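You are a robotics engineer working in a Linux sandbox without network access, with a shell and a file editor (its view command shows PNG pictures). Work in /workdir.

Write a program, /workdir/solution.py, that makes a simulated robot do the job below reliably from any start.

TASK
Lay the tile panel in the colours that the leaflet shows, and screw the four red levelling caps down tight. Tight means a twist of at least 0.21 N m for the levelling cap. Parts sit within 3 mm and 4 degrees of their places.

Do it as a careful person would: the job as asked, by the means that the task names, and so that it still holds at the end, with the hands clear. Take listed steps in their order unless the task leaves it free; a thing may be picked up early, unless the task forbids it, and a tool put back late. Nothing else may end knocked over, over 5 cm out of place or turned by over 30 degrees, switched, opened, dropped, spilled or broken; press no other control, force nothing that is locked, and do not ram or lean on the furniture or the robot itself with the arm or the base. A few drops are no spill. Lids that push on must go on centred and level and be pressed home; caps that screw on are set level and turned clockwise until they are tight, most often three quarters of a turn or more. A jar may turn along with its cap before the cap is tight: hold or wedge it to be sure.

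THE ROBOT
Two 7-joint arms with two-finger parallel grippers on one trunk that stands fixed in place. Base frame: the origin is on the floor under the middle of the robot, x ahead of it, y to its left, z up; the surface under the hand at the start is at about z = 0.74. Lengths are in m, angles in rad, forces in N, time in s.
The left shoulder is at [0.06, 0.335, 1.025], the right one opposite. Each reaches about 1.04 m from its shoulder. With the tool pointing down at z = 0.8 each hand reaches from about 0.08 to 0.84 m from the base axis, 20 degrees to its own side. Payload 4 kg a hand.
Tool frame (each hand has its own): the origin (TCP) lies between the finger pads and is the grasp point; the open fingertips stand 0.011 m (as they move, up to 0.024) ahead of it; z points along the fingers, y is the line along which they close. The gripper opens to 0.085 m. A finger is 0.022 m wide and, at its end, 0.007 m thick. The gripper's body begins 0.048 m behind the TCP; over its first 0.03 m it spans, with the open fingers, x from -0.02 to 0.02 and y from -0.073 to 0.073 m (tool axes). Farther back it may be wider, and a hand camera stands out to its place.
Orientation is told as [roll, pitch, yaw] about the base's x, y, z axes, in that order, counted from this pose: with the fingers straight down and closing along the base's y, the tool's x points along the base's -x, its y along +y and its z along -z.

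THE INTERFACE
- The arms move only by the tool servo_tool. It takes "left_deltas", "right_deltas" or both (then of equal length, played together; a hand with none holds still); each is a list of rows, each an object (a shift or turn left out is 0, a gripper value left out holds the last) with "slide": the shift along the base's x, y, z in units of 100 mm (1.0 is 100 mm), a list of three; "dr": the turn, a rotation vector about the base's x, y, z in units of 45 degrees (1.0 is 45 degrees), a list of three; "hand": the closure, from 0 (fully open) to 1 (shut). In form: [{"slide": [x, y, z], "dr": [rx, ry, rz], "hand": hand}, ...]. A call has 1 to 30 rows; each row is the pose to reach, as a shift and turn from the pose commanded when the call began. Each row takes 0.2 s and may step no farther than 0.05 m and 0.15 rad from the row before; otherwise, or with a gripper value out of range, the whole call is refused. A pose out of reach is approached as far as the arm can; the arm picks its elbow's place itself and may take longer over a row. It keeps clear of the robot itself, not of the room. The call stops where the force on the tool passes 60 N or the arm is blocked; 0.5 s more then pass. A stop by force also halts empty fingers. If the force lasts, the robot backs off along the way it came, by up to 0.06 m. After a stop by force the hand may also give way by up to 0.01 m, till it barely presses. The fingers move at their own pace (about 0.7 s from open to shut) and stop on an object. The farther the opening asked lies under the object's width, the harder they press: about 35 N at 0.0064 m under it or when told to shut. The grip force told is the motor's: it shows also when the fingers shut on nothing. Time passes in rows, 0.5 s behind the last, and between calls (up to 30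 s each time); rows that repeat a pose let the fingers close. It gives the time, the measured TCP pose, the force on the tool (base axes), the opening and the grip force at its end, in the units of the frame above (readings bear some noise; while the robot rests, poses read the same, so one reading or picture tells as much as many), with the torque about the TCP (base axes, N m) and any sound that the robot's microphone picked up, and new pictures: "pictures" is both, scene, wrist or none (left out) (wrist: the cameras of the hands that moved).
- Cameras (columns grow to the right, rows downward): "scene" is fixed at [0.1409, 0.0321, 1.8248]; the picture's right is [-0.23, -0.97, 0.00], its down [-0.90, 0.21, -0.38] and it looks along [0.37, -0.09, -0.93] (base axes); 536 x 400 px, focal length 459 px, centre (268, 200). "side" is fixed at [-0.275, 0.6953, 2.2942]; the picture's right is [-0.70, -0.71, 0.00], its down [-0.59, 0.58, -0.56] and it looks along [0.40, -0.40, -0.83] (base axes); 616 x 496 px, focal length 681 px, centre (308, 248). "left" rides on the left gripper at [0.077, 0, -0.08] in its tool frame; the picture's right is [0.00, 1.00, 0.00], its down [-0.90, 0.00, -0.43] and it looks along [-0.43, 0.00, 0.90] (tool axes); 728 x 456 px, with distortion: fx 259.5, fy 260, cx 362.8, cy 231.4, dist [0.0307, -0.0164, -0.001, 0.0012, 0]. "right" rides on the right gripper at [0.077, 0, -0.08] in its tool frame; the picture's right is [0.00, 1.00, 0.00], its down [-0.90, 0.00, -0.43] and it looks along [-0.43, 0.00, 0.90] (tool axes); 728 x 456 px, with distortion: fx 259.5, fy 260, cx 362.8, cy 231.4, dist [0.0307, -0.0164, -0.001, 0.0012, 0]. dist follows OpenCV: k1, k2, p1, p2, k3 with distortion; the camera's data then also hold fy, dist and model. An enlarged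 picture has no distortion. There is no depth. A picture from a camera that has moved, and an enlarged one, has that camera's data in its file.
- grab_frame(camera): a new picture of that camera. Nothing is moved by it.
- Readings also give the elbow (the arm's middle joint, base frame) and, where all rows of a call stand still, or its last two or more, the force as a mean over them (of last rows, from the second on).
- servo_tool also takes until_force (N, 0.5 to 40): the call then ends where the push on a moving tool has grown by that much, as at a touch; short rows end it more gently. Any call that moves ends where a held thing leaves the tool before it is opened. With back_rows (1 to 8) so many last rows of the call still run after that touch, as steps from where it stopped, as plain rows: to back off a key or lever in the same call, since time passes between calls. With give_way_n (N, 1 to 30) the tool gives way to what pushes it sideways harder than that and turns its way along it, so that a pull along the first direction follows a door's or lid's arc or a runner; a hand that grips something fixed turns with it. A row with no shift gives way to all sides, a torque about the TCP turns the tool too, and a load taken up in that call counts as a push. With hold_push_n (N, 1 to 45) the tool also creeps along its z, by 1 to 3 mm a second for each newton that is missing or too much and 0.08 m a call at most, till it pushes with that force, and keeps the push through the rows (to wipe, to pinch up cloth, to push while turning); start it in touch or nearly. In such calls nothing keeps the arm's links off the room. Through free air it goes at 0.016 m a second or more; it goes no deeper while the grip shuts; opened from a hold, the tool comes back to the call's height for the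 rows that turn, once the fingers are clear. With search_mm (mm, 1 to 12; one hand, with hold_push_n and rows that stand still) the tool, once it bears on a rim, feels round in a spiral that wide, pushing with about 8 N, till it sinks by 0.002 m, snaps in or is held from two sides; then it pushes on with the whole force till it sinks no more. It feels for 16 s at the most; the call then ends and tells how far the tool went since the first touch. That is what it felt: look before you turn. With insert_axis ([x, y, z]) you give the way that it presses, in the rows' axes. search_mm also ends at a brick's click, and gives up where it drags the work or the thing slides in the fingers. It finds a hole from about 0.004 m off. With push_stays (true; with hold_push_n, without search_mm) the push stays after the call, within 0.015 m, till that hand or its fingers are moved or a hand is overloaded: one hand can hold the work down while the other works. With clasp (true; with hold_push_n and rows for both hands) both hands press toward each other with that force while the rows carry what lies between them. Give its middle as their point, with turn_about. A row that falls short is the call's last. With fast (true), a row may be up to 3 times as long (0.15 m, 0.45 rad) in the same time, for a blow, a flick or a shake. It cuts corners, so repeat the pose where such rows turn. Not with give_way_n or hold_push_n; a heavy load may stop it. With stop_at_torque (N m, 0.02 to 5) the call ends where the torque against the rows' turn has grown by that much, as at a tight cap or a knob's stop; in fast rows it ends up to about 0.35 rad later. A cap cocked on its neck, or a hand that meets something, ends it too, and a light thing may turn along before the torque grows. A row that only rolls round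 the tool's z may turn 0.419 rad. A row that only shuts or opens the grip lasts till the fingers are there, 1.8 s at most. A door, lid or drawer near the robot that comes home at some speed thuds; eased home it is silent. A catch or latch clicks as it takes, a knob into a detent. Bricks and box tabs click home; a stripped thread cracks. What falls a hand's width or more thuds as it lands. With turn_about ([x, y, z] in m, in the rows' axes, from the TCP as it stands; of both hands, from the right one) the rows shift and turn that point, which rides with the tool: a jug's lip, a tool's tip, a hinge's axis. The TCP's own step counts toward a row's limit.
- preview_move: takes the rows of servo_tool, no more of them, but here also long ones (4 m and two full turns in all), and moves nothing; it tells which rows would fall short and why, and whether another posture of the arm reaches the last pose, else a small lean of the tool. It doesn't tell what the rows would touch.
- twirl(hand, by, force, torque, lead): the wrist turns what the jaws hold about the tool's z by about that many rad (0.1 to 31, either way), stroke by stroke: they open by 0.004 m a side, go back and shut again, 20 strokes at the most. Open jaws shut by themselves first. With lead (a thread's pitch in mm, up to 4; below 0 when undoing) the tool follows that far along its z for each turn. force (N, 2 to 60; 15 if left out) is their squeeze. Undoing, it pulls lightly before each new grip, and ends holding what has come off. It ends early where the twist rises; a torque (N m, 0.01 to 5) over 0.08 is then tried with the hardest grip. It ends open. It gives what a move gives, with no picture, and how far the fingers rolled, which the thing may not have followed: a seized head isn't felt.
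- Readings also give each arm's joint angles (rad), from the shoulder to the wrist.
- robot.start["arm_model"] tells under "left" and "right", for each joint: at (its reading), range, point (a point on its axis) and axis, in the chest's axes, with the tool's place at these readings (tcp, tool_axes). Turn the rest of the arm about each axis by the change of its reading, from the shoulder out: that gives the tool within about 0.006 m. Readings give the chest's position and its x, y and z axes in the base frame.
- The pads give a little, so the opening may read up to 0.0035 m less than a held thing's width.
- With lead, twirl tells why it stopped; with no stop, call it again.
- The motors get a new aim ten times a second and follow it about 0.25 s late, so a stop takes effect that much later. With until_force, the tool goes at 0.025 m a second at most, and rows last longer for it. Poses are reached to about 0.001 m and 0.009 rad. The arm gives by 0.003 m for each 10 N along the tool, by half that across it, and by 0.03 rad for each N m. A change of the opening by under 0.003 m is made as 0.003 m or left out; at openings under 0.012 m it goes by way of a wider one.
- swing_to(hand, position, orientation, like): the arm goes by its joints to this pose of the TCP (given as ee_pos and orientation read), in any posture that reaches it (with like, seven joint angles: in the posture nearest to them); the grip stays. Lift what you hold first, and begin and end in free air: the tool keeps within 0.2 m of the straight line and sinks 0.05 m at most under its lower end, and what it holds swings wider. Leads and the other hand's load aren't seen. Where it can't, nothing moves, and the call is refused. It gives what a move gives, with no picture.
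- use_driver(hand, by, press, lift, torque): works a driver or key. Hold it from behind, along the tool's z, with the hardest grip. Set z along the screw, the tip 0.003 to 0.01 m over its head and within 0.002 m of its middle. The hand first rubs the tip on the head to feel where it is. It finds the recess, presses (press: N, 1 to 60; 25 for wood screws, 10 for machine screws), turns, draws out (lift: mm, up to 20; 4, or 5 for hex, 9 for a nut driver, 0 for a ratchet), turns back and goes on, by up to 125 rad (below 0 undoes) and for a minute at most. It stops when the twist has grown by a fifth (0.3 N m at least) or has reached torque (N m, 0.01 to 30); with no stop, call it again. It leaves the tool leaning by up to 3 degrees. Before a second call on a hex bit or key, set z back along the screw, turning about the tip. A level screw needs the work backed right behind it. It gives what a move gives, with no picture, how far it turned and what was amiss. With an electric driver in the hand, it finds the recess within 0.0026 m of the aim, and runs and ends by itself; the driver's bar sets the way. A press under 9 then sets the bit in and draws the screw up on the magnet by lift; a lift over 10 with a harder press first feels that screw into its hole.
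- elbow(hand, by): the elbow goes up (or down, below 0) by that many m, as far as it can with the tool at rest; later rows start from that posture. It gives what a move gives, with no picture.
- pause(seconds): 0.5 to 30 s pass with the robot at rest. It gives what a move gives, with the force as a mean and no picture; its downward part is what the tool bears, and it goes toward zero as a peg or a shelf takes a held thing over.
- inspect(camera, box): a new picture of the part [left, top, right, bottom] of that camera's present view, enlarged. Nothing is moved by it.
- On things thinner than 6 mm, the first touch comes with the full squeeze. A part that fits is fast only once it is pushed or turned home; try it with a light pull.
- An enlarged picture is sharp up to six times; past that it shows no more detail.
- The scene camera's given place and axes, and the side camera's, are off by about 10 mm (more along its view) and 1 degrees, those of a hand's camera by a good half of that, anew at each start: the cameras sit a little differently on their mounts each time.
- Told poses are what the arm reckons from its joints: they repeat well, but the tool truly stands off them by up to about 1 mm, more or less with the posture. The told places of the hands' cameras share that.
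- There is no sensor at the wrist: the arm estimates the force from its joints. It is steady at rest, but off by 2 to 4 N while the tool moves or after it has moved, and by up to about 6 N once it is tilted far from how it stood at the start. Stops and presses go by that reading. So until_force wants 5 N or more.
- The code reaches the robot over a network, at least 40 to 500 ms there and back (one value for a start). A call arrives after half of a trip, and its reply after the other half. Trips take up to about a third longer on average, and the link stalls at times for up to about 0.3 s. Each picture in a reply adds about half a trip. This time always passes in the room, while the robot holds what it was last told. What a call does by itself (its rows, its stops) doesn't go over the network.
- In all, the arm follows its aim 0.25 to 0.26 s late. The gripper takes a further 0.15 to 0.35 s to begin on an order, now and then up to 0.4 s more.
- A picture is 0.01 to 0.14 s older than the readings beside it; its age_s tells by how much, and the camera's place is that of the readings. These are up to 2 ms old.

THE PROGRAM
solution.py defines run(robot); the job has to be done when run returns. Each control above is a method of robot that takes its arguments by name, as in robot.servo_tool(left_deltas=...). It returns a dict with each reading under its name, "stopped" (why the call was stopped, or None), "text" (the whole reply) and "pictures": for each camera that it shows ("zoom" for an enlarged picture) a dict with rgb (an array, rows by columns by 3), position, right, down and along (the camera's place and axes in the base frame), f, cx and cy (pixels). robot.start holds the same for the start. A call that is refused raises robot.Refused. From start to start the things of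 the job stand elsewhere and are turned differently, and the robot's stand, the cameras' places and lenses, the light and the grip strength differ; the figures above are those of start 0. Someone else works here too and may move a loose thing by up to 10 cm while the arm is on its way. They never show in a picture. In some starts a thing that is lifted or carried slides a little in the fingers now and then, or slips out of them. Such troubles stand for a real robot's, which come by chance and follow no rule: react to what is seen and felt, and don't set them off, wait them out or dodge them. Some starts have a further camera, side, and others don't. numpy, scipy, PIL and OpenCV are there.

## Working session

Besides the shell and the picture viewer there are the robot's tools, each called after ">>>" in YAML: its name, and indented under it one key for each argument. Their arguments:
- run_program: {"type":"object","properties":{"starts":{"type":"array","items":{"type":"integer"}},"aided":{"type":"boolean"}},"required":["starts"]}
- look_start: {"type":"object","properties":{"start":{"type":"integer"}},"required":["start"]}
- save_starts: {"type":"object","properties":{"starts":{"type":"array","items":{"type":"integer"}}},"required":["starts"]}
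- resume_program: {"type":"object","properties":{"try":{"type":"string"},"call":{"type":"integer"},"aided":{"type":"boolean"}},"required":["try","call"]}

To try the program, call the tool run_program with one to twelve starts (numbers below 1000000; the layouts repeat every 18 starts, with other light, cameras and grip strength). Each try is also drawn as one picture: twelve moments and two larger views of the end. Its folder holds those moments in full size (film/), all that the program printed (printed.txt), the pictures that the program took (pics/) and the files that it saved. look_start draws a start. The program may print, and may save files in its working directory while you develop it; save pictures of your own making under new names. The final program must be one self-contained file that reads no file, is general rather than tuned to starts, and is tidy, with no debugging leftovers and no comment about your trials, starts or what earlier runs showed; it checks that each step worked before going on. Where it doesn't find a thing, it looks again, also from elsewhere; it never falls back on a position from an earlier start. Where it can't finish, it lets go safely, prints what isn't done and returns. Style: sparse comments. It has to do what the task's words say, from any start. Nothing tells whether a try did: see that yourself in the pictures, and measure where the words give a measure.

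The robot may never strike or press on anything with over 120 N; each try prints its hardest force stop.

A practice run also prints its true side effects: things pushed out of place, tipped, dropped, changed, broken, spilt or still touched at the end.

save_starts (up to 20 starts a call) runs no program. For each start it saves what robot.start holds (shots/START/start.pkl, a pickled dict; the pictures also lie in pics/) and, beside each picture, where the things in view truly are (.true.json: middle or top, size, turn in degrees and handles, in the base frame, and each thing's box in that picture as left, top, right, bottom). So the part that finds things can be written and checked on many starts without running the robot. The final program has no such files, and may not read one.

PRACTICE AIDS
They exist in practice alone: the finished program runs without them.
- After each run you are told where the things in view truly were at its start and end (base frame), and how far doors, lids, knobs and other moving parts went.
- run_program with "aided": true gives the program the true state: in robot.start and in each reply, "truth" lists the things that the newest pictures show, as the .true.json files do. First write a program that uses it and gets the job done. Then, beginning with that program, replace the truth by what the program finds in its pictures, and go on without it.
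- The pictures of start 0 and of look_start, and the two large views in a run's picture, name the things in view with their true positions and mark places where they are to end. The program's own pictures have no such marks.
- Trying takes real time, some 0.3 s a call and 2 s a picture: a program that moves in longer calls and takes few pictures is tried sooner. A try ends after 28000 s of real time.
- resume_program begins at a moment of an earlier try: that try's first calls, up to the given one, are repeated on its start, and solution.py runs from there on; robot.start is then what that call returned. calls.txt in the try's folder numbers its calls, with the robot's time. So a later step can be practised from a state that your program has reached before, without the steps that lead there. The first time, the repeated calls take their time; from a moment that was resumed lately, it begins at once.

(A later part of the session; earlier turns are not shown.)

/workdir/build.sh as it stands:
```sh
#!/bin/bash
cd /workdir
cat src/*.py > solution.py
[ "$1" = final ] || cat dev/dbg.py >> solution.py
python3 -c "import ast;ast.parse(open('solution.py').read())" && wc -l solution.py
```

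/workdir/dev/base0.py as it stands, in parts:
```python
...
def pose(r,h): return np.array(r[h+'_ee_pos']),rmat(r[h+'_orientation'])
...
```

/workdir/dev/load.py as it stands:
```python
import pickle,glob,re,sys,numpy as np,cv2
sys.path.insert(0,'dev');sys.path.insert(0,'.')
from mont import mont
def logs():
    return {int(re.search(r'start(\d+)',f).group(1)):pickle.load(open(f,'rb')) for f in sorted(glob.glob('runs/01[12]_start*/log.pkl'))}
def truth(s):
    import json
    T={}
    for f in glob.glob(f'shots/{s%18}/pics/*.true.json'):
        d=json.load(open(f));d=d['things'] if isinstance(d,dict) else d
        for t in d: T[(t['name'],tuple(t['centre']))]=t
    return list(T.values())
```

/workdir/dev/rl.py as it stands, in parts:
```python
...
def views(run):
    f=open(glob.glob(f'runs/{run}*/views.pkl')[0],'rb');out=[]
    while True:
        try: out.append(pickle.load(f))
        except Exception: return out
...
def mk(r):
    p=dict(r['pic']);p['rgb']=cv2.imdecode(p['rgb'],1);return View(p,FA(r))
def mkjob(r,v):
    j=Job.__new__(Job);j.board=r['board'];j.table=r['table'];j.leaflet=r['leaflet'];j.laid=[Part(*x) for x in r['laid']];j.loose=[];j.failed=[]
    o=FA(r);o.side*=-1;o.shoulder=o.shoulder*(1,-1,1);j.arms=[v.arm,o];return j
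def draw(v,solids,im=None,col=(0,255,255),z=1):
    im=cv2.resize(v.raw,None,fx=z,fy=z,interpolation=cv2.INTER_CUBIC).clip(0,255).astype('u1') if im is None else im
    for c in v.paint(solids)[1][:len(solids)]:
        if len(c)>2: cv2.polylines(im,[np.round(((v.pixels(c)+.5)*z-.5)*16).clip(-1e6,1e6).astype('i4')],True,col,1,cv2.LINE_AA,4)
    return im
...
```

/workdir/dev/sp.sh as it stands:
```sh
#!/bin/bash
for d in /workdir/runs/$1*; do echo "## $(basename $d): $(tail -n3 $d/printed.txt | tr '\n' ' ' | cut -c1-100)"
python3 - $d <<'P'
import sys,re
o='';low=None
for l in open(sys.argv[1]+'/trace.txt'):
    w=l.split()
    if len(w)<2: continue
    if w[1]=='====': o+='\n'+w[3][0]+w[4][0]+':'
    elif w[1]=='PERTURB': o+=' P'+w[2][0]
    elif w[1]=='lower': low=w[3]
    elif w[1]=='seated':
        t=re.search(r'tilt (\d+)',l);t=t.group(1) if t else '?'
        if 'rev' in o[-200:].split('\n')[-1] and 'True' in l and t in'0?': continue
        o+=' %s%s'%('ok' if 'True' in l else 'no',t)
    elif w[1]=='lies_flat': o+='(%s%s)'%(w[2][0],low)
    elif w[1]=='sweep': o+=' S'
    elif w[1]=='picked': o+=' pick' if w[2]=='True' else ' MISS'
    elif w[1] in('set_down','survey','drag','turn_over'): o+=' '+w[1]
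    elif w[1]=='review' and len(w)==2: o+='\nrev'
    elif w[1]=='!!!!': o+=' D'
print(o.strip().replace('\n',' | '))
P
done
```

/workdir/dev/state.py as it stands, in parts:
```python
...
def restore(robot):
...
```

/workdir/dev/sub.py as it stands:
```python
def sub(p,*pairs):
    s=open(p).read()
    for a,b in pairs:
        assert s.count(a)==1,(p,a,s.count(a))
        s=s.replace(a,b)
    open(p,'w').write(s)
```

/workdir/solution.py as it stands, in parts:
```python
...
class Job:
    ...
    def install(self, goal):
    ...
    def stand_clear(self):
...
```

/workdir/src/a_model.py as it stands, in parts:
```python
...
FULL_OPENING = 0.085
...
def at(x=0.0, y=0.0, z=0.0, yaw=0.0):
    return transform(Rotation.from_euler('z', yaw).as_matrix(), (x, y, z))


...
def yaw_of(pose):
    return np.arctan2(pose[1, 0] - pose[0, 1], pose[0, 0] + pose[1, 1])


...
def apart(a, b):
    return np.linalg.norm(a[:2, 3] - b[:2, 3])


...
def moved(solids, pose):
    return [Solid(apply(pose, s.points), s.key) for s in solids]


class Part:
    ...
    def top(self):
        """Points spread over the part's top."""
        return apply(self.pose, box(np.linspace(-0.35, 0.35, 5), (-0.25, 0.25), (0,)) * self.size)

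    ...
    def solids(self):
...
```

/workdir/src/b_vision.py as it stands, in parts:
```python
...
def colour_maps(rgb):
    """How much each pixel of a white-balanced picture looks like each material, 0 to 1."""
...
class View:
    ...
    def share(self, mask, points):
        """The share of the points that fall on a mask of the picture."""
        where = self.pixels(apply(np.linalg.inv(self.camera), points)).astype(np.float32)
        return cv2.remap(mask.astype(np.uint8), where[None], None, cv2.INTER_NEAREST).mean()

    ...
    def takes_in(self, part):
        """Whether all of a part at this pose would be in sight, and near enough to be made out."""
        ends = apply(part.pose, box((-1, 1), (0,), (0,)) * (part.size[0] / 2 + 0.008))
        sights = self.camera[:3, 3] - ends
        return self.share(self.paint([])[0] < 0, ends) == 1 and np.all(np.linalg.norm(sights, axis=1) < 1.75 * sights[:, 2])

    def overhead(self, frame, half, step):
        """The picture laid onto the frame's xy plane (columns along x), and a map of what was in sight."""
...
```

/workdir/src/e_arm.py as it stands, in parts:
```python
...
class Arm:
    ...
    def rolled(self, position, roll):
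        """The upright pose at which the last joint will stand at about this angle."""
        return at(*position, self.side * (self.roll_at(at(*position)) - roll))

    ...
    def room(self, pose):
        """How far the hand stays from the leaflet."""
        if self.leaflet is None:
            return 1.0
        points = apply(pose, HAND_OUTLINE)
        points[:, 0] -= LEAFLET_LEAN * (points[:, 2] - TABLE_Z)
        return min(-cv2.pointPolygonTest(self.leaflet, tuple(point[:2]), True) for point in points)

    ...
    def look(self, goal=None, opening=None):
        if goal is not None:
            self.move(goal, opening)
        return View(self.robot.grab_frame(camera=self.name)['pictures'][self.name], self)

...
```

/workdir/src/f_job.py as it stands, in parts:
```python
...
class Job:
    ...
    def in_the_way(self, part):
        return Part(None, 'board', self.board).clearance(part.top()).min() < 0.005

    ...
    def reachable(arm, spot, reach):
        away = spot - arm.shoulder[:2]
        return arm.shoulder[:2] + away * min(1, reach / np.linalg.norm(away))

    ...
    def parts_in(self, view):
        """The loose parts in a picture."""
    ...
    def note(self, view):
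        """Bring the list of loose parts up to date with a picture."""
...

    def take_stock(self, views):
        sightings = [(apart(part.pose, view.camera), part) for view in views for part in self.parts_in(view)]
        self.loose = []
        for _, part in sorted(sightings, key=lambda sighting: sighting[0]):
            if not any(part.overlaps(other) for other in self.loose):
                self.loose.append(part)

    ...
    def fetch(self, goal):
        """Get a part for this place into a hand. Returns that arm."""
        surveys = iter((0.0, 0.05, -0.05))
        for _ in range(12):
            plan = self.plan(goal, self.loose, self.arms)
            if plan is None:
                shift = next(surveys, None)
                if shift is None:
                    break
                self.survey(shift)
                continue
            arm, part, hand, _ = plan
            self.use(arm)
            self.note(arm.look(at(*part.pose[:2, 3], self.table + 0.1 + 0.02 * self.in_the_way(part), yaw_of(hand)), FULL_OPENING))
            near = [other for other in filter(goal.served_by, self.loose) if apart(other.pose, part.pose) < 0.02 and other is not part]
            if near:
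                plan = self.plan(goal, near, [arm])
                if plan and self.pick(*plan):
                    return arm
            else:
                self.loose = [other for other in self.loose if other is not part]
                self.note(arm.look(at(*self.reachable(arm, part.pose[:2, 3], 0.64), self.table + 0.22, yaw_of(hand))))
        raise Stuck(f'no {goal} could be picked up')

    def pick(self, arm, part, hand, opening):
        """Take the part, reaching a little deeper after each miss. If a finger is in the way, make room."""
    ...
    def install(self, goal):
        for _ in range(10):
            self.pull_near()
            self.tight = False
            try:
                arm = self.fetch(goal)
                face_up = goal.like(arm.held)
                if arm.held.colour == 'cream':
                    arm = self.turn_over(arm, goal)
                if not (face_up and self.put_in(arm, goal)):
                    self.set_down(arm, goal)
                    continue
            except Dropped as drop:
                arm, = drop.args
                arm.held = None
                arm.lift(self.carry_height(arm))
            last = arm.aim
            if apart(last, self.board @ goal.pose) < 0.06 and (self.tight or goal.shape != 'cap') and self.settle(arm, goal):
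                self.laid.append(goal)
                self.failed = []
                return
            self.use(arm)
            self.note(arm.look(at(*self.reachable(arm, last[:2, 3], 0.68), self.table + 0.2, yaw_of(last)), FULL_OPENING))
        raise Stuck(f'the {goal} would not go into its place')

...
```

```bash
cd /workdir; dev/sp.sh 034_start2043; grep -n "PERTURB" -A60 runs/034_start2043/trace.txt | sed -n '62,200p' | cut -c1-200
```

```text
## 034_start2043: Stuck the blue border tile would not go into its place clock 1002 real 1258 views 99 drops 2 
gl: pick ok0(T2.5) | wl: pick ok0(T3.0) | wh: pick Pf turn_over D no? no? pick ok0(T2.8) | yl: pick ok0(T2.6) | gh: pick ok0(T2.7) | wl: pick ok0(T3.3) | gl: pick ok0(T3.7) | bb: pick Pe D no? no? pick set_down pick set_down pick set_down pick set_down pick set_down pick set_down pick set_down pick set_down pick set_down
--
201: 477.9 PERTURB edge
202- 487.3 !!!! DROPPED [0.5075 -0.1552 0.8258 y3.041 t1.000] w 0.0318
203- 488.5  view 51 settle right [0.5077 -0.1550 0.8368 y3.041 t1.000] q7 -0.64 res [-0.1 -0.1  0.2] call 219
204- 488.5   board True 0.91 [ 1.1  0.3  0.5 -0.1 -1.1 -8.1]
205- 488.5   seated blue border tile False [  1.7  -2.    0.    0.    0.  -14.6] 0.41 
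206- 492.9  view 52 settle right [0.5059 -0.1357 0.8618 y1.679 t0.003] q7 -1.34 res [ 0.4 -0.  -0.1] call 221
207- 492.9   board True 0.84 [-0.4 -0.3  0.2 -0.  -0.  -2.4]
208- 492.9   seated blue border tile False [-2.5 -2.4  0.   0.  -0.   0.5] 0.17 
209- 496.7  view 53 install right [0.5079 -0.1550 0.9406 y3.042 t0.002] q7 -0.20 res [ 0.  -0.1  0.1] call 223
210- 496.7   sees b b 0.575 -0.392 0.761 t0 q0.99; r c 0.510 -0.458 0.774 t0 q0.75
211- 503.6  view 54 fetch right [0.5751 -0.3913 0.8410 y1.578 t0.004] q7 -0.91 res [0.3 0.5 0.4] call 225
212- 503.6   sees b b 0.574 -0.393 0.761 t0 q0.97; r c 0.677 -0.465 0.774 t0 q0.76; r c 0.677 -0.417 0.774 t0 q0.81; r c 0.509 -0.460 0.774 t0 q0.87
213- 503.6 pick right blue border tile [0.5737 -0.3934 0.7615 y1.576 t0.000] grip [  0.  -0. -19.] open 0.034 stretch 0.521
214- 510.9   lower ends -0.3 mm above
215- 514.2  view 55 pick right [0.5736 -0.3930 0.8302 y1.577 t0.003] q7 -0.90 res [-0.1  0.3 -0.4] call 231
216- 514.2   held [ -0.5   0.  -18.9   0.    5.    0. ] -> [  0.1   0.2 -18.9  -0.    5.   -0.1] 0.91
217- 514.2   picked True w 0.0199
218- 517.3  view 56 hover right [0.5045 -0.1343 0.8302 y1.668 t0.010] q7 -1.28 res [-0.1  0.1 -0.3] call 233
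219- 517.3   held [  0.1   0.2 -18.9  -0.    5.   -0.1] -> [  0.    0.6 -19.   -0.    5.1  -0.1] 0.76
220- 517.3   board True 0.82 [-0.   0.2 -0.1  0.   0.1  1.7]
221- 522.0    call servo_tool right touch  F [-1.  0.  1.] w 0.0199
222- 523.6    call servo_tool right touch  F [-2.  0.  1.] w 0.0199
223- 523.6   lower ends 24.8 mm above
224- 525.9  view 57 hover right [0.5050 -0.1343 0.8303 y1.665 t0.007] q7 -1.29 res [ 0.   0.1 -0.1] call 239
225- 525.9   held [  0.    0.6 -19.   -0.    5.1  -0.1] -> [  0.    0.4 -19.    0.    5.1   0.3] 0.76
226- 525.9   board True 0.81 [-0.2 -0.1  0.  -0.  -0.  -0.9]
227- 530.6    call servo_tool right touch  F [-0.  0.  2.] w 0.0199
228- 532.2    call servo_tool right touch  F [-1.  0.  2.] w 0.0199
229- 532.2   lower ends 25.0 mm above
230- 534.6  view 58 hover right [0.5048 -0.1343 0.8302 y1.665 t0.007] q7 -1.30 res [-0.   0.2 -0.2] call 245
231- 534.6   held [  0.    0.4 -19.    0.    5.1   0.3] -> [  0.    0.3 -19.    0.    5.1   0.8] 0.71
232- 534.6   board True 0.81 [-0.1  0.3 -0.   0.  -0.   0. ]
233- 540.6    call servo_tool right touch  F [-0.  0.  2.] w 0.0199
234- 542.2    call servo_tool right touch  F [-1.  1.  2.] w 0.0199
235- 542.2   lower ends 24.6 mm above
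236- 543.4 set_down
237- 552.0    call servo_tool right touch  F [-1.  1.  2.] w 0.0199
238- 552.0   lower ends 2.8 mm above
239- 557.1  view 59 fetch right [0.3855 -0.0000 0.8405 y1.574 t0.006] q7 -1.76 res [ 0.4 -0.   0. ] call 256
240- 557.1   sees b b 0.386 0.000 0.752 t0 q0.98
241- 557.1 pick right blue border tile [0.3856 0.0004 0.7525 y1.577 t0.000] grip [  0.   0. -19.] open 0.034 stretch 0.471
242- 566.2   lower ends -0.1 mm above
243- 569.5  view 60 pick right [0.3856 0.0005 0.8310 y1.576 t0.002] q7 -1.74 res [-0.   0.1  0.4] call 262
244- 569.5   held [ -0.4   0.  -18.8   0.    2.    0. ] -> [ -0.8   0.2 -18.8   0.    2.    0.3] 0.92
245- 569.5   picked True w 0.0199
246- 572.1  view 61 hover right [0.5043 -0.1342 0.8307 y1.665 t0.005] q7 -1.31 res [-0.  -0.2  0.3] call 264
247- 572.1   held [ -0.8   0.2 -18.8   0.    2.    0.3] -> [ -0.6   0.6 -18.9   0.    2.1   0.3] 0.75
248- 572.1   board True 0.83 [-0.1  0.   0.1 -0.1  0.   0.7]
249- 578.0    call servo_tool right touch  F [0. 0. 2.] w 0.0199
250- 579.5    call servo_tool right touch  F [-0.  0.  2.] w 0.0199
251- 579.5   lower ends 24.8 mm above
252- 581.9  view 62 hover right [0.5046 -0.1346 0.8299 y1.665 t0.005] q7 -1.31 res [-0.1 -0.3 -0.4] call 270
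253- 581.9   held [ -0.6   0.6 -18.9   0.    2.1   0.3] -> [ -0.6   0.6 -18.9   0.    2.1   0.4] 0.77
254- 581.9   board True 0.84 [ 0.  -0.3 -0.2  0.3 -0.1  0.3]
255- 586.6    call servo_tool right touch  F [-0.  1.  1.] w 0.0199
256- 588.2    call servo_tool right touch  F [-1.  0.  0.] w 0.0199
257- 588.2   lower ends 25.1 mm above
258- 590.6  view 63 hover right [0.5055 -0.1341 0.8303 y1.670 t0.003] q7 -1.32 res [0.3 0.  0. ] call 276
259- 590.6   held [ -0.6   0.6 -18.9   0.    2.1   0.4] -> [ -0.6   0.3 -18.9   0.    2.1   0.8] 0.77
260- 590.6   board True 0.83 [ 0.3  0.1  0.1 -0.1  0.  -0.7]
261- 595.5    call servo_tool right touch  F [-0. -0.  0.] w 0.0199
```

View /workdir/runs/034_start2043/film.png

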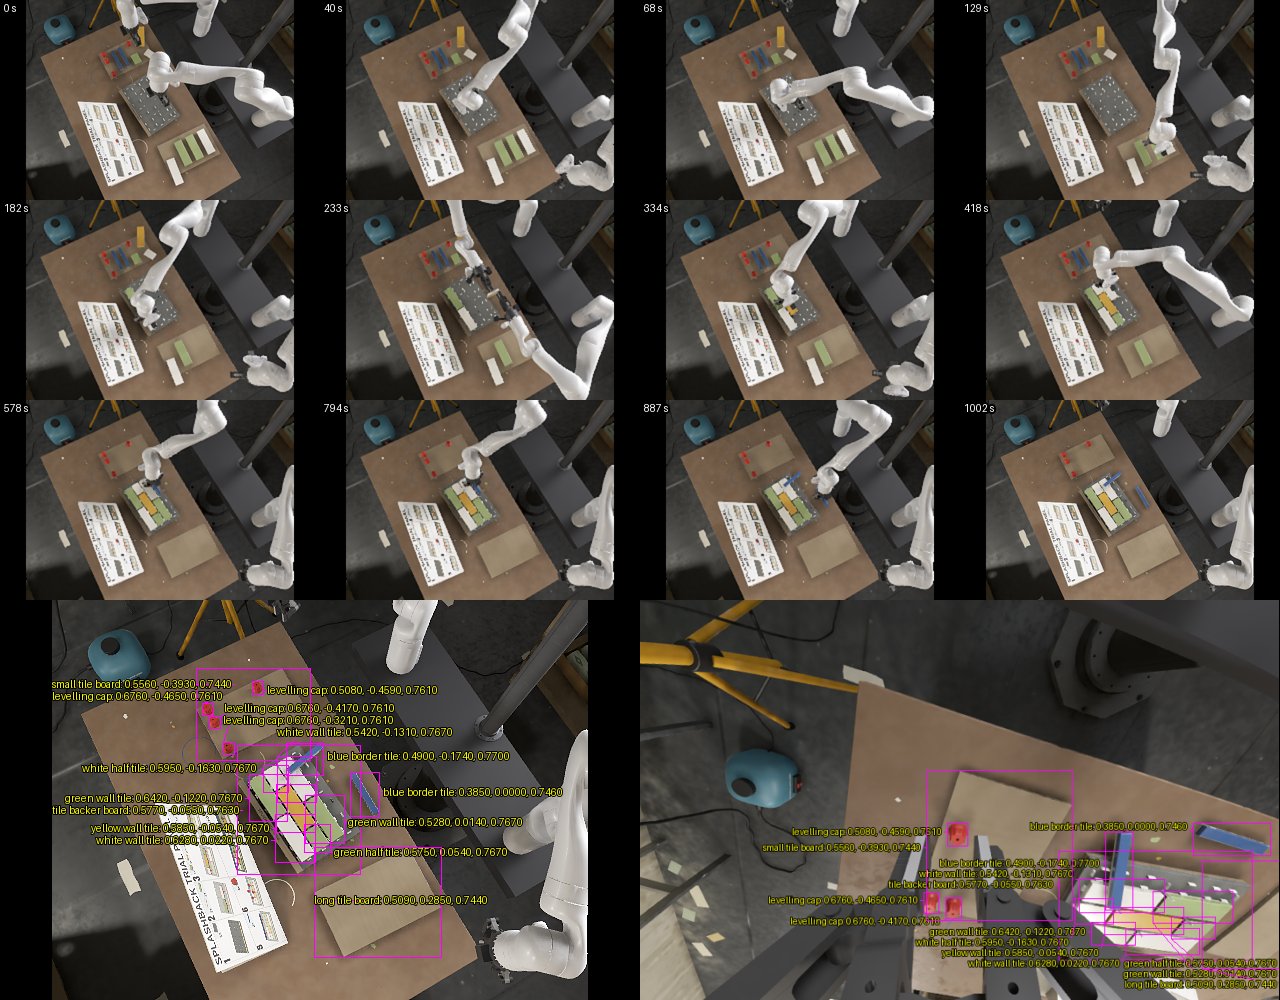

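```bash
cd /workdir; cat dev/rl.py; cat dev/dbg.py | head -120; ls runs/034_start2043/pics | sed -n '100,135p' | tr '\n' ' '
```

```text
import sys;sys.path.insert(0,'dev')
from load import *
import time;from collections import Counter
exec(''.join(open(f).read() for f in sorted(glob.glob('src/*.py'))))
np.set_printoptions(suppress=True,linewidth=170)
def views(run):
    f=open(glob.glob(f'runs/{run}*/views.pkl')[0],'rb');out=[]
    while True:
        try: out.append(pickle.load(f))
        except Exception: return out
class FA(Arm):
    def __init__(s,r):
        s.name=r['hand'];s.side=1 if s.name=='left' else -1;s.reading=r['read'];s.mount=r['mount'];s.cast=r['cast'];s.shoulder=np.array([0.06,0.335*s.side,1.025]);s.aim=s.measured();s.leaflet=r['leaflet'];s.held=None
        s.lens=r.get('lens',LENS)
LENS=None
def mk(r):
    p=dict(r['pic']);p['rgb']=cv2.imdecode(p['rgb'],1);return View(p,FA(r))
def mkjob(r,v):
    j=Job.__new__(Job);j.board=r['board'];j.table=r['table'];j.leaflet=r['leaflet'];j.laid=[Part(*x) for x in r['laid']];j.loose=[];j.failed=[]
    o=FA(r);o.side*=-1;o.shoulder=o.shoulder*(1,-1,1);j.arms=[v.arm,o];return j
def draw(v,solids,im=None,col=(0,255,255),z=1):
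    im=cv2.resize(v.raw,None,fx=z,fy=z,interpolation=cv2.INTER_CUBIC).clip(0,255).astype('u1') if im is None else im
    for c in v.paint(solids)[1][:len(solids)]:
        if len(c)>2: cv2.polylines(im,[np.round(((v.pixels(c)+.5)*z-.5)*16).clip(-1e6,1e6).astype('i4')],True,col,1,cv2.LINE_AA,4)
    return im
def diff(a,b):
    d=np.linalg.inv(a)@b;return np.r_[d[:3,3]*1000,Rotation.from_matrix(d[:3,:3]).as_rotvec()*1000].round(1)
def tparts(r):
    out=[]
    for t in r['truth'] or []:
        n=t['name'].split();sh={'wall':'long','half':'half','border':'border','cap':'cap'}.get(n[1])
        if sh is None: continue
        p=Part('red' if sh=='cap' else n[0],sh,at(*t['centre'][:2],t['centre'][2]+SIZES[sh][2]/2,np.radians(t['yaw'])));p.tilt=t['tilt'];out.append(p)
    return out
def recal(V):
    """old logs: calibrate afresh with the rigid camera"""
    for h in('left','right'):
        I=[r['i'] for r in V if r['hand']==h and r['who']=='calibrate'];R=[V[i] for i in [I[0]-1]+I]
        R[0]['mount']=None;v0=mk(R[0]);vs=[v0]
        for r in R[1:]: v=mk(r);v.arm=v0.arm;vs.append(v)
        v0.arm.cast=R[-1]['cast'];B=V[20]['board']
        P=[v.fit(board_solids([]),find_board(v,B,0.03,[]),(0.01,0.01,0.01,0.02,0.02,0.03),0.003)[0] for v in vs]
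        m,B=calibrate(vs,P)
        for r in V:
            if r['hand']==h: r['mount']=m;r['cast']=v0.arm.cast;r['B']=B
    return V


# ---- development wrapper
import pickle, time, traceback
np.set_printoptions(suppress=True, linewidth=200)
LOG, J = [], {}
def say(*a):
    line = '%6.1f ' % J['job'].clock + ' '.join(str(x) for x in a)
    J['f'].write(line + '\n'); J['f'].flush()
def p6(p): return '[%.4f %.4f %.4f y%.3f t%.3f]' % (*p[:3, 3], yaw_of(p), tilt_of(p))
def d6(a, b):
    d = np.linalg.inv(a) @ b
    return np.r_[d[:3, 3] * 1000, Rotation.from_matrix(d[:3, :3]).as_rotvec() * 1000].round(1)
def patch(cls, name):
    def deco(f):
        old = getattr(cls, name)
        setattr(cls, name, lambda self, *a, **k: f(old, self, *a, **k))
    return deco
@patch(Arm, 'call')
def _(old, self, tool, **k):
    r = old(self, tool, **k); J['job'].clock = self.reading['clock']; J['n'] += 1
    extra = {x: v for x, v in self.reading.items() if not x.startswith(('left_', 'right_', 'chest', 'left joints', 'right joints')) and x not in ('stopped', 'text', 'clock', 'pictures', 'truth')}
    extra = {x: v for x, v in extra.items() if not x.startswith('stopped')}
    if r or extra: say('   call', tool, self.name, 'touch' if 'changed by as much' in str(r) else r, str(extra)[:260] if extra else '', 'F', np.round(self.reading[self.name + '_force'], 0), 'w %.4f' % self.width())
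    return r
@patch(Arm, 'look')
def _(old, self, goal=None, opening=None):
    if goal is not None: self.move(goal, opening)
    r = self.robot.grab_frame(camera=self.name); pic = r['pictures'][self.name]; J['n'] += 1
    view = View(pic, self); job = J['job']; J['truth'] = r.get('truth')
    small = dict(pic); small['rgb'] = cv2.imencode('.png', pic['rgb'])[1]
    who = [f.name for f in traceback.extract_stack() if f.name not in ('_', '<lambda>')][-1]
    rec = dict(i=len(LOG), who=who, hand=self.name, pic=small, read={k: v for k, v in self.reading.items() if k.startswith(self.name)}, truth=r.get('truth'),
               mount=self.mount, cast=self.cast, board=job.board, table=job.table, leaflet=job.leaflet, call=J['n'],
               laid=[(p.colour, p.shape, p.pose) for p in job.laid], held=self.held and (self.held.colour, self.held.shape, self.held.pose))
    LOG.append(rec); pickle.dump(rec, J['v']); J['v'].flush()
    say(' view', rec['i'], who, self.name, p6(self.measured()), 'q7 %.2f' % self.roll(), 'res', (self.measured() - self.aim)[:3, 3].round(4) * 1000, 'call', J['n'])
    return view
@patch(Arm, 'lower')
def _(old, self, goal, early):
    r = old(self, goal, early); say('  lower ends %.1f mm above' % (r * 1000)); return r
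@patch(Job, 'spot_board')
def _(old, self, *a):
    r = old(self, *a); say('  spot_board', p6(r[0]), round(r[1], 2)); return r
@patch(Job, 'follow_board')
def _(old, self, view):
    b = self.board; r = old(self, view); say('  board', r, round(J['share'], 2), d6(b, self.board)); return r
@patch(View, 'fit')
def _(old, self, *a):
    r = old(self, *a); J['share'] = r[1]; return r
@patch(Job, 'calibrate')
def _(old, self, arm):
    m = arm.mount; r = old(self, arm); say('mount', arm.name, d6(m, arm.mount), arm.cast.round(2), p6(self.board)); return r
def brief(parts): return '; '.join('%s %s %.3f %.3f %.3f t%.0f q%.2f' % (p.colour[0], p.shape[0], *p.pose[:3, 3], np.degrees(tilt_of(p.pose)), p.share) for p in parts)
@patch(Job, 'take_stock')
def _(old, self, views):
    old(self, views); say('stock', len(self.loose), brief(self.loose))
@patch(Job, 'parts_in')
def _(old, self, view):
    r = old(self, view); say('  sees', brief(r)); return r
@patch(Job, 'pick')
def _(old, self, arm, part, hand, opening):
    say('pick', arm.name, part, p6(part.pose), 'grip', d6(hand, part.pose)[:3], 'open %.3f' % opening, 'stretch %.3f' % arm.stretch(hand))
    r = old(self, arm, part, hand, opening); say('  picked', r, 'w %.4f' % arm.width()); return r
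_fh, _fp = fit_held, fit_part
def fit_held(view, part):
    r = _fh(view, part); say('  held', d6(np.eye(4), part.pose), '->', d6(np.eye(4), r.pose), round(r.share, 2)); return r
def fit_part(view, part, levels):
    J['fp'] = _fp(view, part, levels); return J['fp']
@patch(Job, 'near_seat')
def _(old, self, view, goal):
    r = old(self, view, goal)
    T = [t for t in J['truth'] or [] if t['name'].startswith(goal.colour) and np.hypot(*(t['centre'][:2] - (self.board @ goal.pose)[:2, 3])) < 0.03]
    tr = ''
    if T and goal.shape != 'cap':
        d = d6(self.board @ goal.pose, at(*T[0]['centre'][:2], T[0]['centre'][2] + 0.006)); tr = 'TRUE %s tilt %s' % (d[:3], T[0]['tilt'])
    say('  seated', goal, seated(r), d6(np.eye(4), r.pose), round(r.share, 2), tr); return r
for _n in ('set_down', 'survey', 'refind_board', 'review', 'push_back', 'screw', 'sweep', 'drag', 'turn_over'):
    @patch(Job, _n)
    def _(old, self, *a, _n=_n):
        say(_n); r = old(self, *a)
        if _n == 'review': say(_n, '->', r)
        return r
@patch(Job, 'lies_flat')
def _(old, self, goal):
    r = old(self, goal); say('  lies_flat', r); return r
@patch(Job, 'shortfall')
def _(old, self, spare):
    r = old(self, spare)
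    if r.any(): say('shortfall', r.round(3))
    return r
@patch(Job, 'install')
def _(old, self, goal):
    say('==== install', goal, goal.pose[:2, 3], 'call', J['n'])
    return old(self, goal)
@patch(Dropped, '__init__')
def _(old, self, arm):
    old(self, arm); say('!!!! DROPPED', p6(arm.measured()), 'w %.4f' % arm.width()); J['drops'] = J.get('drops', 0) + 1
@patch(Job, '__init__')
def _(old, self, robot):
    old(self, robot); self.clock = 0; J['job'] = self
_run = run
def run(robot):
    J.update(f=open('trace.txt', 'w'), v=open('views.pkl', 'wb'), n=0); t0 = time.time()
    try: _run(robot)
    except Exception: print(traceback.format_exc()[-1500:])
    print('clock %.0f real %.0f views %d drops %d' % (J['job'].clock, time.time() - t0, len(LOG), J.get('drops', 0)))
218_left.png 224_left.json 224_left.png 230_left.json 230_left.png 233_left.json 233_left.png 238_left.json 238_left.png 246_right.json 246_right.png 252_right.json 252_right.png 258_right.json 258_right.png 261_right.json 261_right.png 263_right.json 263_right.png 265_right.json 265_right.png 271_right.json 271_right.png 273_right.json 273_right.png 280_right.json 280_right.png 286_right.json 286_right.png 298_right.json 298_right.png 304_right.json 304_right.png 306_right.json 306_right.png 313_right.json 
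```

```bash
cd /workdir; cat > dev/t4.py <<'E'
exec(open('dev/rl.py').read())
ims=[]
for run,I in (('034_start2043',(52,53,56)),('034_start2079',None)):
    V=views(run)
    if I is None:
        I=[r['i'] for r in V if r['who'] in('settle','install')][-3:]
    for i in I:
        r=V[i];v=mk(r);j=mkjob(r,v)
        P=j.parts_in(v);print(run,i,r['who'],[(str(p),p.pose[:3,3].round(3),round(p.share,2)) for p in P])
        print('  truth',[(t['name'],np.round(t['centre'],3),t['tilt'],t['yaw']) for t in r['truth'] or [] if t.get('tilt',0)>3])
        im=draw(v,sum((moved(p.solids(),p.pose) for p in P),[]));ims.append(im)
cv2.imwrite('v/a.png',np.vstack([np.hstack([ims[k],ims[k+3]]) for k in range(3)])[...,::-1])
E
python3 dev/t4.py
```

```text
034_start2043 52 settle [('blue border tile', array([ 0.496, -0.171,  0.779]), np.float64(0.74))]
  truth [('blue border tile', array([ 0.49 , -0.174,  0.77 ]), 15, -161.0)]
034_start2043 53 install [('blue border tile', array([ 0.575, -0.392,  0.761]), np.float64(0.99)), ('levelling cap', array([ 0.51 , -0.458,  0.774]), np.float64(0.75))]
  truth [('blue border tile', array([ 0.49 , -0.174,  0.77 ]), 15, -161.0)]
034_start2043 56 hover []
  truth [('blue border tile', array([ 0.49 , -0.174,  0.77 ]), 15, -161.0)]
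034_start2079 33 settle []
  truth [('yellow wall tile', array([ 0.552, -0.098,  0.791]), 166, 158.0)]
034_start2079 34 settle [('cream long tile', array([ 0.553, -0.097,  0.797]), np.float64(0.85))]
  truth [('yellow wall tile', array([ 0.552, -0.098,  0.791]), 166, 158.0)]
034_start2079 35 install [('green half tile', array([ 0.512, -0.345,  0.761]), np.float64(0.86))]
  truth [('yellow wall tile', array([ 0.552, -0.098,  0.791]), 166, 158.0)]
```

View /workdir/v/a.png

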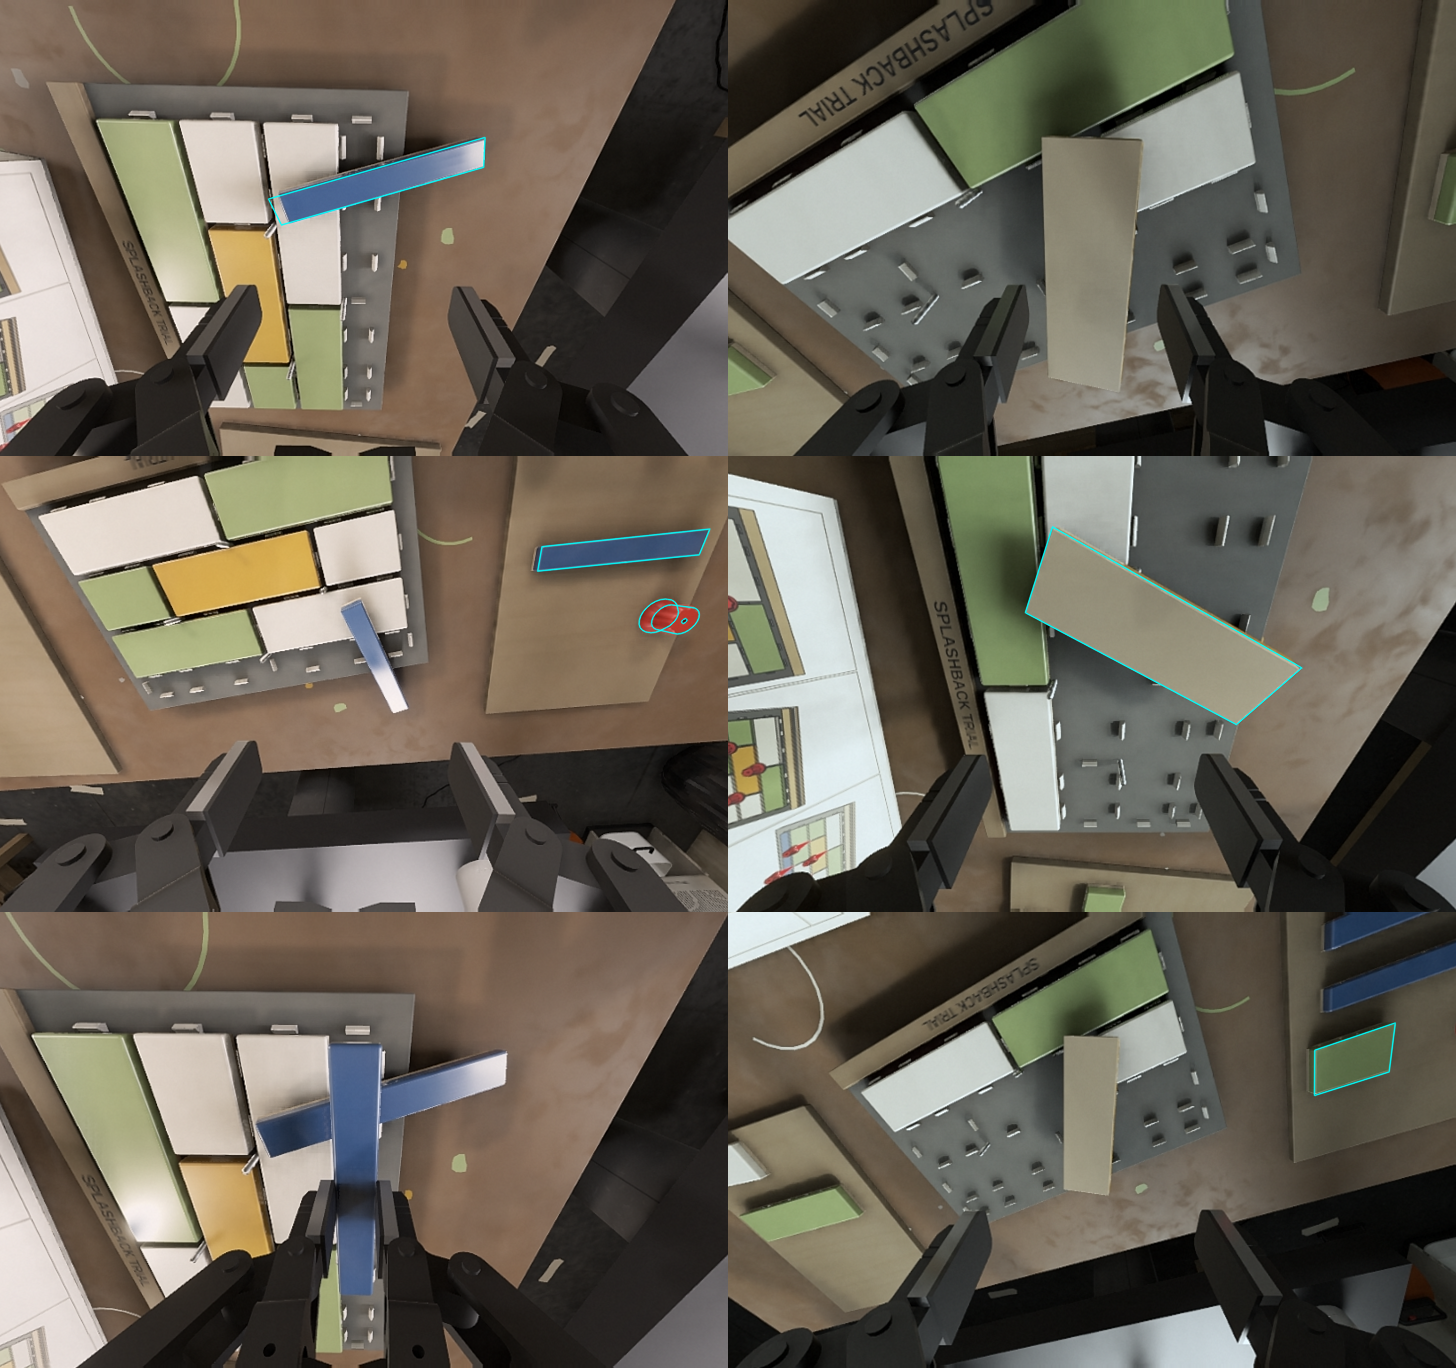

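```bash
cd /workdir; cp -r src src_034; cat > /tmp/e1.py <<'E'
import sys;sys.path.insert(0,'dev')
from sub import sub
sub('src/f_job.py',
('''    def take_stock(self, views):
''','''    def search(self, arm, goal, around):
        """Look round a spot, from several sides if need be, till a part for this place shows that is not on the list."""
        known, spot = list(self.loose), self.reachable(arm, around[:2, 3], 0.66)
        hands = [at(*spot, self.table + 0.2, yaw_of(around))]
        hands += [arm.rolled((*spot, self.table + 0.13), roll) for roll in (-2.1, -0.7, 0.7, 2.1)]
        for hand in hands:
            if arm.room(hand) > 0.015:
                self.note(arm.look(hand, FULL_OPENING))
            if not all(any(map(part.overlaps, known)) for part in filter(goal.served_by, self.loose)):
                return

    def seen_afresh(self, goal, part):
        return [other for other in filter(goal.served_by, self.loose) if apart(other.pose, part.pose) < 0.02 and other is not part]

    def take_stock(self, views):
'''),
('''            self.note(arm.look(at(*part.pose[:2, 3], self.table + 0.1 + 0.02 * self.in_the_way(part), yaw_of(hand)), FULL_OPENING))
            near = [other for other in filter(goal.served_by, self.loose) if apart(other.pose, part.pose) < 0.02 and other is not part]
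            if near:
                plan = self.plan(goal, near, [arm])
                if plan and self.pick(*plan):
                    return arm
            else:
                self.loose = [other for other in self.loose if other is not part]
                self.note(arm.look(at(*self.reachable(arm, part.pose[:2, 3], 0.64), self.table + 0.22, yaw_of(hand))))
''','''            above = at(*part.pose[:2, 3], self.table + 0.1 + 0.02 * self.in_the_way(part), yaw_of(hand))
            self.note(arm.look(above, FULL_OPENING))
            if not self.seen_afresh(goal, part):
                self.loose = [other for other in self.loose if other is not part]
                self.search(arm, goal, above)
            plan = self.plan(goal, self.seen_afresh(goal, part), [arm])
            if plan and self.pick(*plan):
                return arm
'''),
('''            self.note(arm.look(at(*self.reachable(arm, last[:2, 3], 0.68), self.table + 0.2, yaw_of(last)), FULL_OPENING))
''','''            self.search(arm, goal, last)
'''))
E
python3 /tmp/e1.py; cat dev/res.sh; sed -n 120,200p dev/dbg.py; ls dev; grep -n "DROPPED" -B3 -A12 runs/034_start2079/trace.txt | cut -c1-170
```

```text
#!/bin/bash
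# res.sh RUN CALL [N]: build a program that resumes a logged run and lays the next N parts
cd /workdir; ./build.sh; python3 dev/state.py $1 $2 >> solution.py
cat >> solution.py <<P
def _run(robot):
    job = restore(robot); job.survey(0)
    for goal in [g for g in job.goals if g not in job.laid][:${3:-1}]: job.install(goal)
    job.stand_clear(); print('resumed part done')
P
013_start0.pkl
013_start3.pkl
ba0.py
base0.py
c1.py
c2.py
cal.pkl
chk.py
col.pkl
data.py
dbg.py
e1.py
e2.py
e3.py
e4.py
e5.py
flip.py
geo.pkl
geo.py
geo2.pkl
geo2.py
geo3.pkl
geo3.py
geo4.py
held0.pkl
held1.pkl
held2.pkl
held3.pkl
lib.py
load.py
mont.py
perturb.py
perturb2.py
perturb3.py
res.sh
rl.py
sh.py
sm.sh
sp.sh
state.py
sub.py
t1.py
t10.py
t11.py
t12.py
t2.py
t3.py
t4.py
t5.py
t6.py
t7.py
t8.py
t9.py
u1.py
u2.py
u3.py
u4.py
u5.py
u6.py
u7.py
u8.py
u9.py
w1.py
w10.py
w11.py
w12.py
w2.py
w3.py
w4.py
w5.py
w6.py
w7.py
w8.py
w9.py
x1.py
x2.py
x3.py
x4.py
122- 261.7 turn_over
123- 278.5  view 32 turn_over right [0.4498 -0.0300 0.8892 y3.138 t1.571] q7 1.49 res [-0.4  0.1 -0.3] call 127
124- 278.5   held [-20.9   0.4 -16.5  -0.   -2.1   0.3] -> [ -20.1   -0.8  -19.5    0.  -101.5    0.9] 0.64
125: 307.2 !!!! DROPPED [0.5552 -0.1018 0.8181 y2.796 t0.004] w 0.0578
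126- 308.3  view 33 settle left [0.5557 -0.1014 0.8349 y2.796 t0.004] q7 -0.31 res [ 0.4  0.2 -0.5] call 141
127- 308.3   board True 0.76 [-0.7 -2.1 -0.7 -0.1  0.  -5. ]
128- 308.3   seated yellow long tile False [ -8.   -7.6   9.3 226.1  69.5  -4.1] 0.28 
129- 311.5  view 34 settle left [0.5826 -0.0531 0.8602 y1.662 t0.004] q7 0.81 res [ 0.  -0.2  0.3] call 143
130- 311.5   board True 0.71 [-0.4  0.   0.3 -0.3 -0.2 -1.2]
131- 311.5   seated yellow long tile False [-1.6 -4.8  0.  -0.   0.  67.1] 0.17 
132- 314.7  view 35 install left [0.5553 -0.1012 0.9399 y2.799 t0.002] q7 -0.33 res [0.  0.3 0.2] call 145
133- 314.7   sees g h 0.512 -0.345 0.761 t0 q0.86
134- 314.7 survey
135- 322.1  view 36 overlook left [0.5295 0.4404 1.0295 y1.573 t0.005] q7 1.79 res [-0.4  0.3 -0.1] call 147
136- 325.2  view 37 overlook left [0.5302 0.2410 1.0295 y1.572 t0.002] q7 1.34 res [ 0.1  0.8 -0.1] call 149
137- 327.5  view 38 overlook left [0.5295 0.0202 1.0293 y1.572 t0.003] q7 0.92 res [-0.4  0.2 -0.2] call 151
```

```bash
cd /workdir; cat dev/state.py; sed -n 136,143p runs/034_start2079/calls.txt | cut -c1-150; ./build.sh; python3 dev/state.py 034_start2079 141 >> solution.py
cat >> solution.py <<P
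def _run(robot):
    job = restore(robot); arm = job.arms[0]; goal = [g for g in job.goals if g not in job.laid][0]
    job.search(arm, goal, arm.aim)
    job.install(goal)
    job.stand_clear(); print('resumed part done')
P
```

```text
# prints code that rebuilds the Job as it stood at a view of a logged run
exec(open('dev/rl.py').read())
V=views(sys.argv[1]);call=int(sys.argv[2]);V=[r for r in V if r['call']<=call+1];r=V[-1]
A={h:[q for q in V if q['hand']==h][-1] for h in('left','right')}
print('''
def restore(robot):
    robot.start.update(robot.pause(seconds=0.5))
    job=Job(robot);job.board=np.array(%s);job.table=%r;job.leaflet=np.float32(%s)
    for arm,m,c in zip(job.arms,%s,%s): arm.mount,arm.cast,arm.leaflet=np.array(m),np.float32(c),job.leaflet
    job.goals=[Part(c,s,at(u,v,0.012)) for c,(s,u,v) in zip('green white white yellow green white green blue blue'.split(),SEATS)]+[Part('red','cap',at(u,v,0.037)) for u,v in STUDS]
    job.laid=job.goals[:%d];vs=[]
    for arm in job.arms:
        job.use(arm);vs.append(job.overlook(arm,0.55,0.02))
    job.bare=bare_table(vs,at(*MAP_MIDDLE,job.table),MAP_HALF,MAP_STEP)
    return job
'''%(r['board'].tolist(),float(r['table']),r['leaflet'].tolist(),[A[h]['mount'].tolist() for h in A],[A[h]['cast'].tolist() for h in A],len(r['laid'])))
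136 299.3 s servo_tool
137 302.3 s servo_tool
138 304.7 s servo_tool
139 306.0 s servo_tool
140 307.2 s servo_tool
141 308.3 s servo_tool
142 308.5 s grab_frame
143 311.5 s servo_tool
1617 solution.py
```

>>> resume_program:
  try: "034_start2079"
  call: 141
  aided: true

```text
start 2079: the program ran to its end; ended at 447 s after 58 calls; force stops 0; side effects: none; picture: runs/035_start2079/film.png
truly, at the start (base frame, m): tile backer board middle [0.577, -0.055, 0.763], turned 95.0 degrees; green wall tile middle [0.473, 0.287, 0.755], turned -93.0 degrees; white wall tile middle [0.632, 0.348, 0.755], turned -97.0 degrees; white half tile middle [0.423, -0.33, 0.755], turned -64.0 degrees; yellow wall tile middle [0.418, -0.467, 0.755], turned 63.0 degrees; green half tile middle [0.513, -0.345, 0.755], turned -90.0 degrees; white wall tile middle [0.401, 0.29, 0.755], turned -93.0 degrees; green wall tile middle [0.545, 0.283, 0.755], turned -93.0 degrees; blue border tile middle [0.573, -0.393, 0.755], turned -90.0 degrees; blue border tile middle [0.62, -0.393, 0.755], turned -90.0 degrees; levelling cap middle [0.676, -0.321, 0.761], turned -90.0 degrees; levelling cap middle [0.508, -0.459, 0.761], turned -105.0 degrees; levelling cap middle [0.676, -0.417, 0.761], turned -90.0 degrees; levelling cap middle [0.676, -0.465, 0.761], turned -90.0 degrees; small tile board middle [0.556, -0.393, 0.744], turned -90.0 degrees; tile leaflet middle [0.858, 0.051, 0.873], turned -95.0 degrees
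truly, at the end (base frame, m): tile backer board middle [0.577, -0.055, 0.763], turned 95.0 degrees; green wall tile middle [0.642, -0.121, 0.767], turned -85.0 degrees; white wall tile middle [0.632, 0.348, 0.755], turned -97.0 degrees; white half tile middle [0.595, -0.162, 0.767], turned -85.0 degrees; yellow wall tile middle [0.552, -0.098, 0.791], turned 158.0 degrees; green half tile middle [0.513, -0.345, 0.755], turned -90.0 degrees; white wall tile middle [0.628, 0.023, 0.767], turned -85.0 degrees; green wall tile middle [0.545, 0.283, 0.755], turned -93.0 degrees; blue border tile middle [0.573, -0.393, 0.755], turned -90.0 degrees; blue border tile middle [0.62, -0.393, 0.755], turned -90.0 degrees; levelling cap middle [0.676, -0.321, 0.761], turned -90.0 degrees; levelling cap middle [0.508, -0.459, 0.761], turned -105.0 degrees; levelling cap middle [0.676, -0.417, 0.761], turned -90.0 degrees; levelling cap middle [0.676, -0.465, 0.761], turned -90.0 degrees; long tile board middle [0.509, 0.285, 0.744], turned -93.0 degrees; tile leaflet middle [0.858, 0.051, 0.873], turned -95.0 degrees
Traceback (most recent call last):
  File "solution.py", line 1615, in run
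    try: _run(robot)
         ~~~~^^^^^^^
  File "solution.py", line 1633, in _run
    job.install(goal)
    ~~~~~~~~~~~^^^^^^
  File "solution.py", line 1527, in <lambda>
    setattr(cls, name, lambda self, *a, **k: f(old, self, *a, **k))
                                             ~^^^^^^^^^^^^^^^^^^^^
  File "solution.py", line 1605, in _
    return old(self, goal)
  File "solution.py", line 1381, in install
    arm = self.fetch(goal)
  File "solution.py", line 1154, in fetch
    raise Stuck(f'no {goal} could be picked up')
<run_path>.Stuck: no yellow long tile could be picked up

clock 446 real 146 views 25 drops 0
```

```bash
cd /workdir; head -24 runs/035_start2079/trace.txt | cut -c1-170; cat > dev/t4.py <<'E'
exec(open('dev/rl.py').read())
ims=[]
V=views('035_start2079')
for r in V:
    if r['who']!='search': continue
    v=mk(r);j=mkjob(r,v)
    P=j.parts_in(v);print(r['i'],r['who'],[(str(p),p.pose[:3,3].round(3),round(p.share,2)) for p in P])
    m=colour_maps(v.rgb)['cream']
    t=Part('cream','long',at(0.553,-0.097,0.797,np.radians(158)))
    rgb,seen=v.overhead(t.pose,t.size[:2]*0.3,0.003);c=rgb[seen].mean(0);l=np.log(c+2);print('   colour',c.round(0),'warm',round(l[0]-l[1],3),'cool',round(l[2]-l[1],3),'cream share',v.share(m>0.5,t.top()),'takes_in',v.takes_in(t),'back',c[0]/c[2])
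    ims.append(np.hstack([draw(v,sum((moved(p.solids(),p.pose) for p in P),[])),np.dstack([m*255]*3).astype('u1')]))
cv2.imwrite('v/a.png',cv2.resize(np.vstack(ims)[...,::-1],None,fx=.6,fy=.6,interpolation=cv2.INTER_AREA))
E
python3 dev/t4.py
```

```text
 312.4  view 0 overlook left [0.5499 0.0200 1.0297 y1.570 t0.006] q7 0.97 res [-0.1 -0.   0.1] call 2
 320.8  view 1 overlook right [0.5494 -0.0198 1.0289 y-1.571 t0.003] q7 1.04 res [-0.5  0.2 -0.5] call 5
 322.4  view 2 search left [0.3795 0.4992 0.9399 y2.613 t0.002] q7 1.11 res [-0.3 -0.7  0.2] call 7
 322.4   sees 
 328.9  view 3 search left [0.3796 0.5003 0.8692 y-0.480 t0.006] q7 -1.53 res [-0.2  0.1 -0.3] call 9
 328.9   sees 
 332.6  view 4 search left [0.3801 0.5003 0.8696 y-1.883 t0.003] q7 -0.41 res [ 0.1  0.1 -0. ] call 11
 332.6   sees 
 337.2  view 5 search left [0.3797 0.5003 0.8692 y3.004 t0.005] q7 0.75 res [-0.2  0.1 -0.3] call 13
 337.2   sees 
 341.2  view 6 search left [0.3798 0.5004 0.8698 y1.604 t0.003] q7 1.97 res [-0.1  0.2  0.1] call 15
 341.2   sees 
 341.2 ==== install yellow long tile [ 0.     -0.0075] call 15
 341.2 survey
 347.5  view 7 overlook left [0.5300 0.4391 1.0297 y1.576 t0.005] q7 1.74 res [ 0.  -0.7  0.1] call 18
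 350.4  view 8 overlook left [0.5301 0.2403 1.0299 y1.569 t0.004] q7 1.30 res [0.1 0.2 0.2] call 20
 352.7  view 9 overlook left [0.5298 0.0202 1.0292 y1.571 t0.003] q7 0.89 res [-0.1  0.2 -0.3] call 22
 352.7   board True 0.68 [-1.4 -2.  -0.4 -0.3 -0.4 -3.9]
 359.8  view 10 overlook right [0.5300 -0.4396 1.0292 y-1.573 t0.004] q7 1.91 res [ 0.   0.3 -0.3] call 25
 362.1  view 11 overlook right [0.5297 -0.2402 1.0297 y-1.573 t0.003] q7 1.47 res [-0.2 -0.2  0.1] call 27
 364.5  view 12 overlook right [0.5294 -0.0203 1.0291 y-1.573 t0.002] q7 1.06 res [-0.5 -0.2 -0.4] call 29
 364.5   board True 0.72 [1.1 2.  0.1 0.  0.1 3.8]
 364.5   sees w l 0.632 0.347 0.761 t0 q0.98
 364.5   sees g l 0.545 0.282 0.761 t0 q0.99; w l 0.632 0.347 0.761 t0 q0.97
2 search []
   colour [nan nan nan] warm nan cool nan cream share 0.0 takes_in False back nan
3 search []
   colour [nan nan nan] warm nan cool nan cream share 0.0 takes_in False back nan
4 search []
   colour [nan nan nan] warm nan cool nan cream share 0.0 takes_in False back nan
5 search []
   colour [nan nan nan] warm nan cool nan cream share 0.0 takes_in False back nan
6 search []
   colour [nan nan nan] warm nan cool nan cream share 0.0 takes_in False back nan/workdir/dev/t4.py:10: RuntimeWarning: Mean of empty slice.
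  rgb,seen=v.overhead(t.pose,t.size[:2]*0.3,0.003);c=rgb[seen].mean(0);l=np.log(c+2);print('   colour',c.round(0),'warm',round(l[0]-l[1],3),'cool',round(l[2]-l[1],3),'cream share',v.share(m>0.5,t.top()),'takes_in',v.takes_in(t),'back',c[0]/c[2])
numpy/_core/_methods.py:136: RuntimeWarning: invalid value encountered in divide
  ret = um.true_divide(
```

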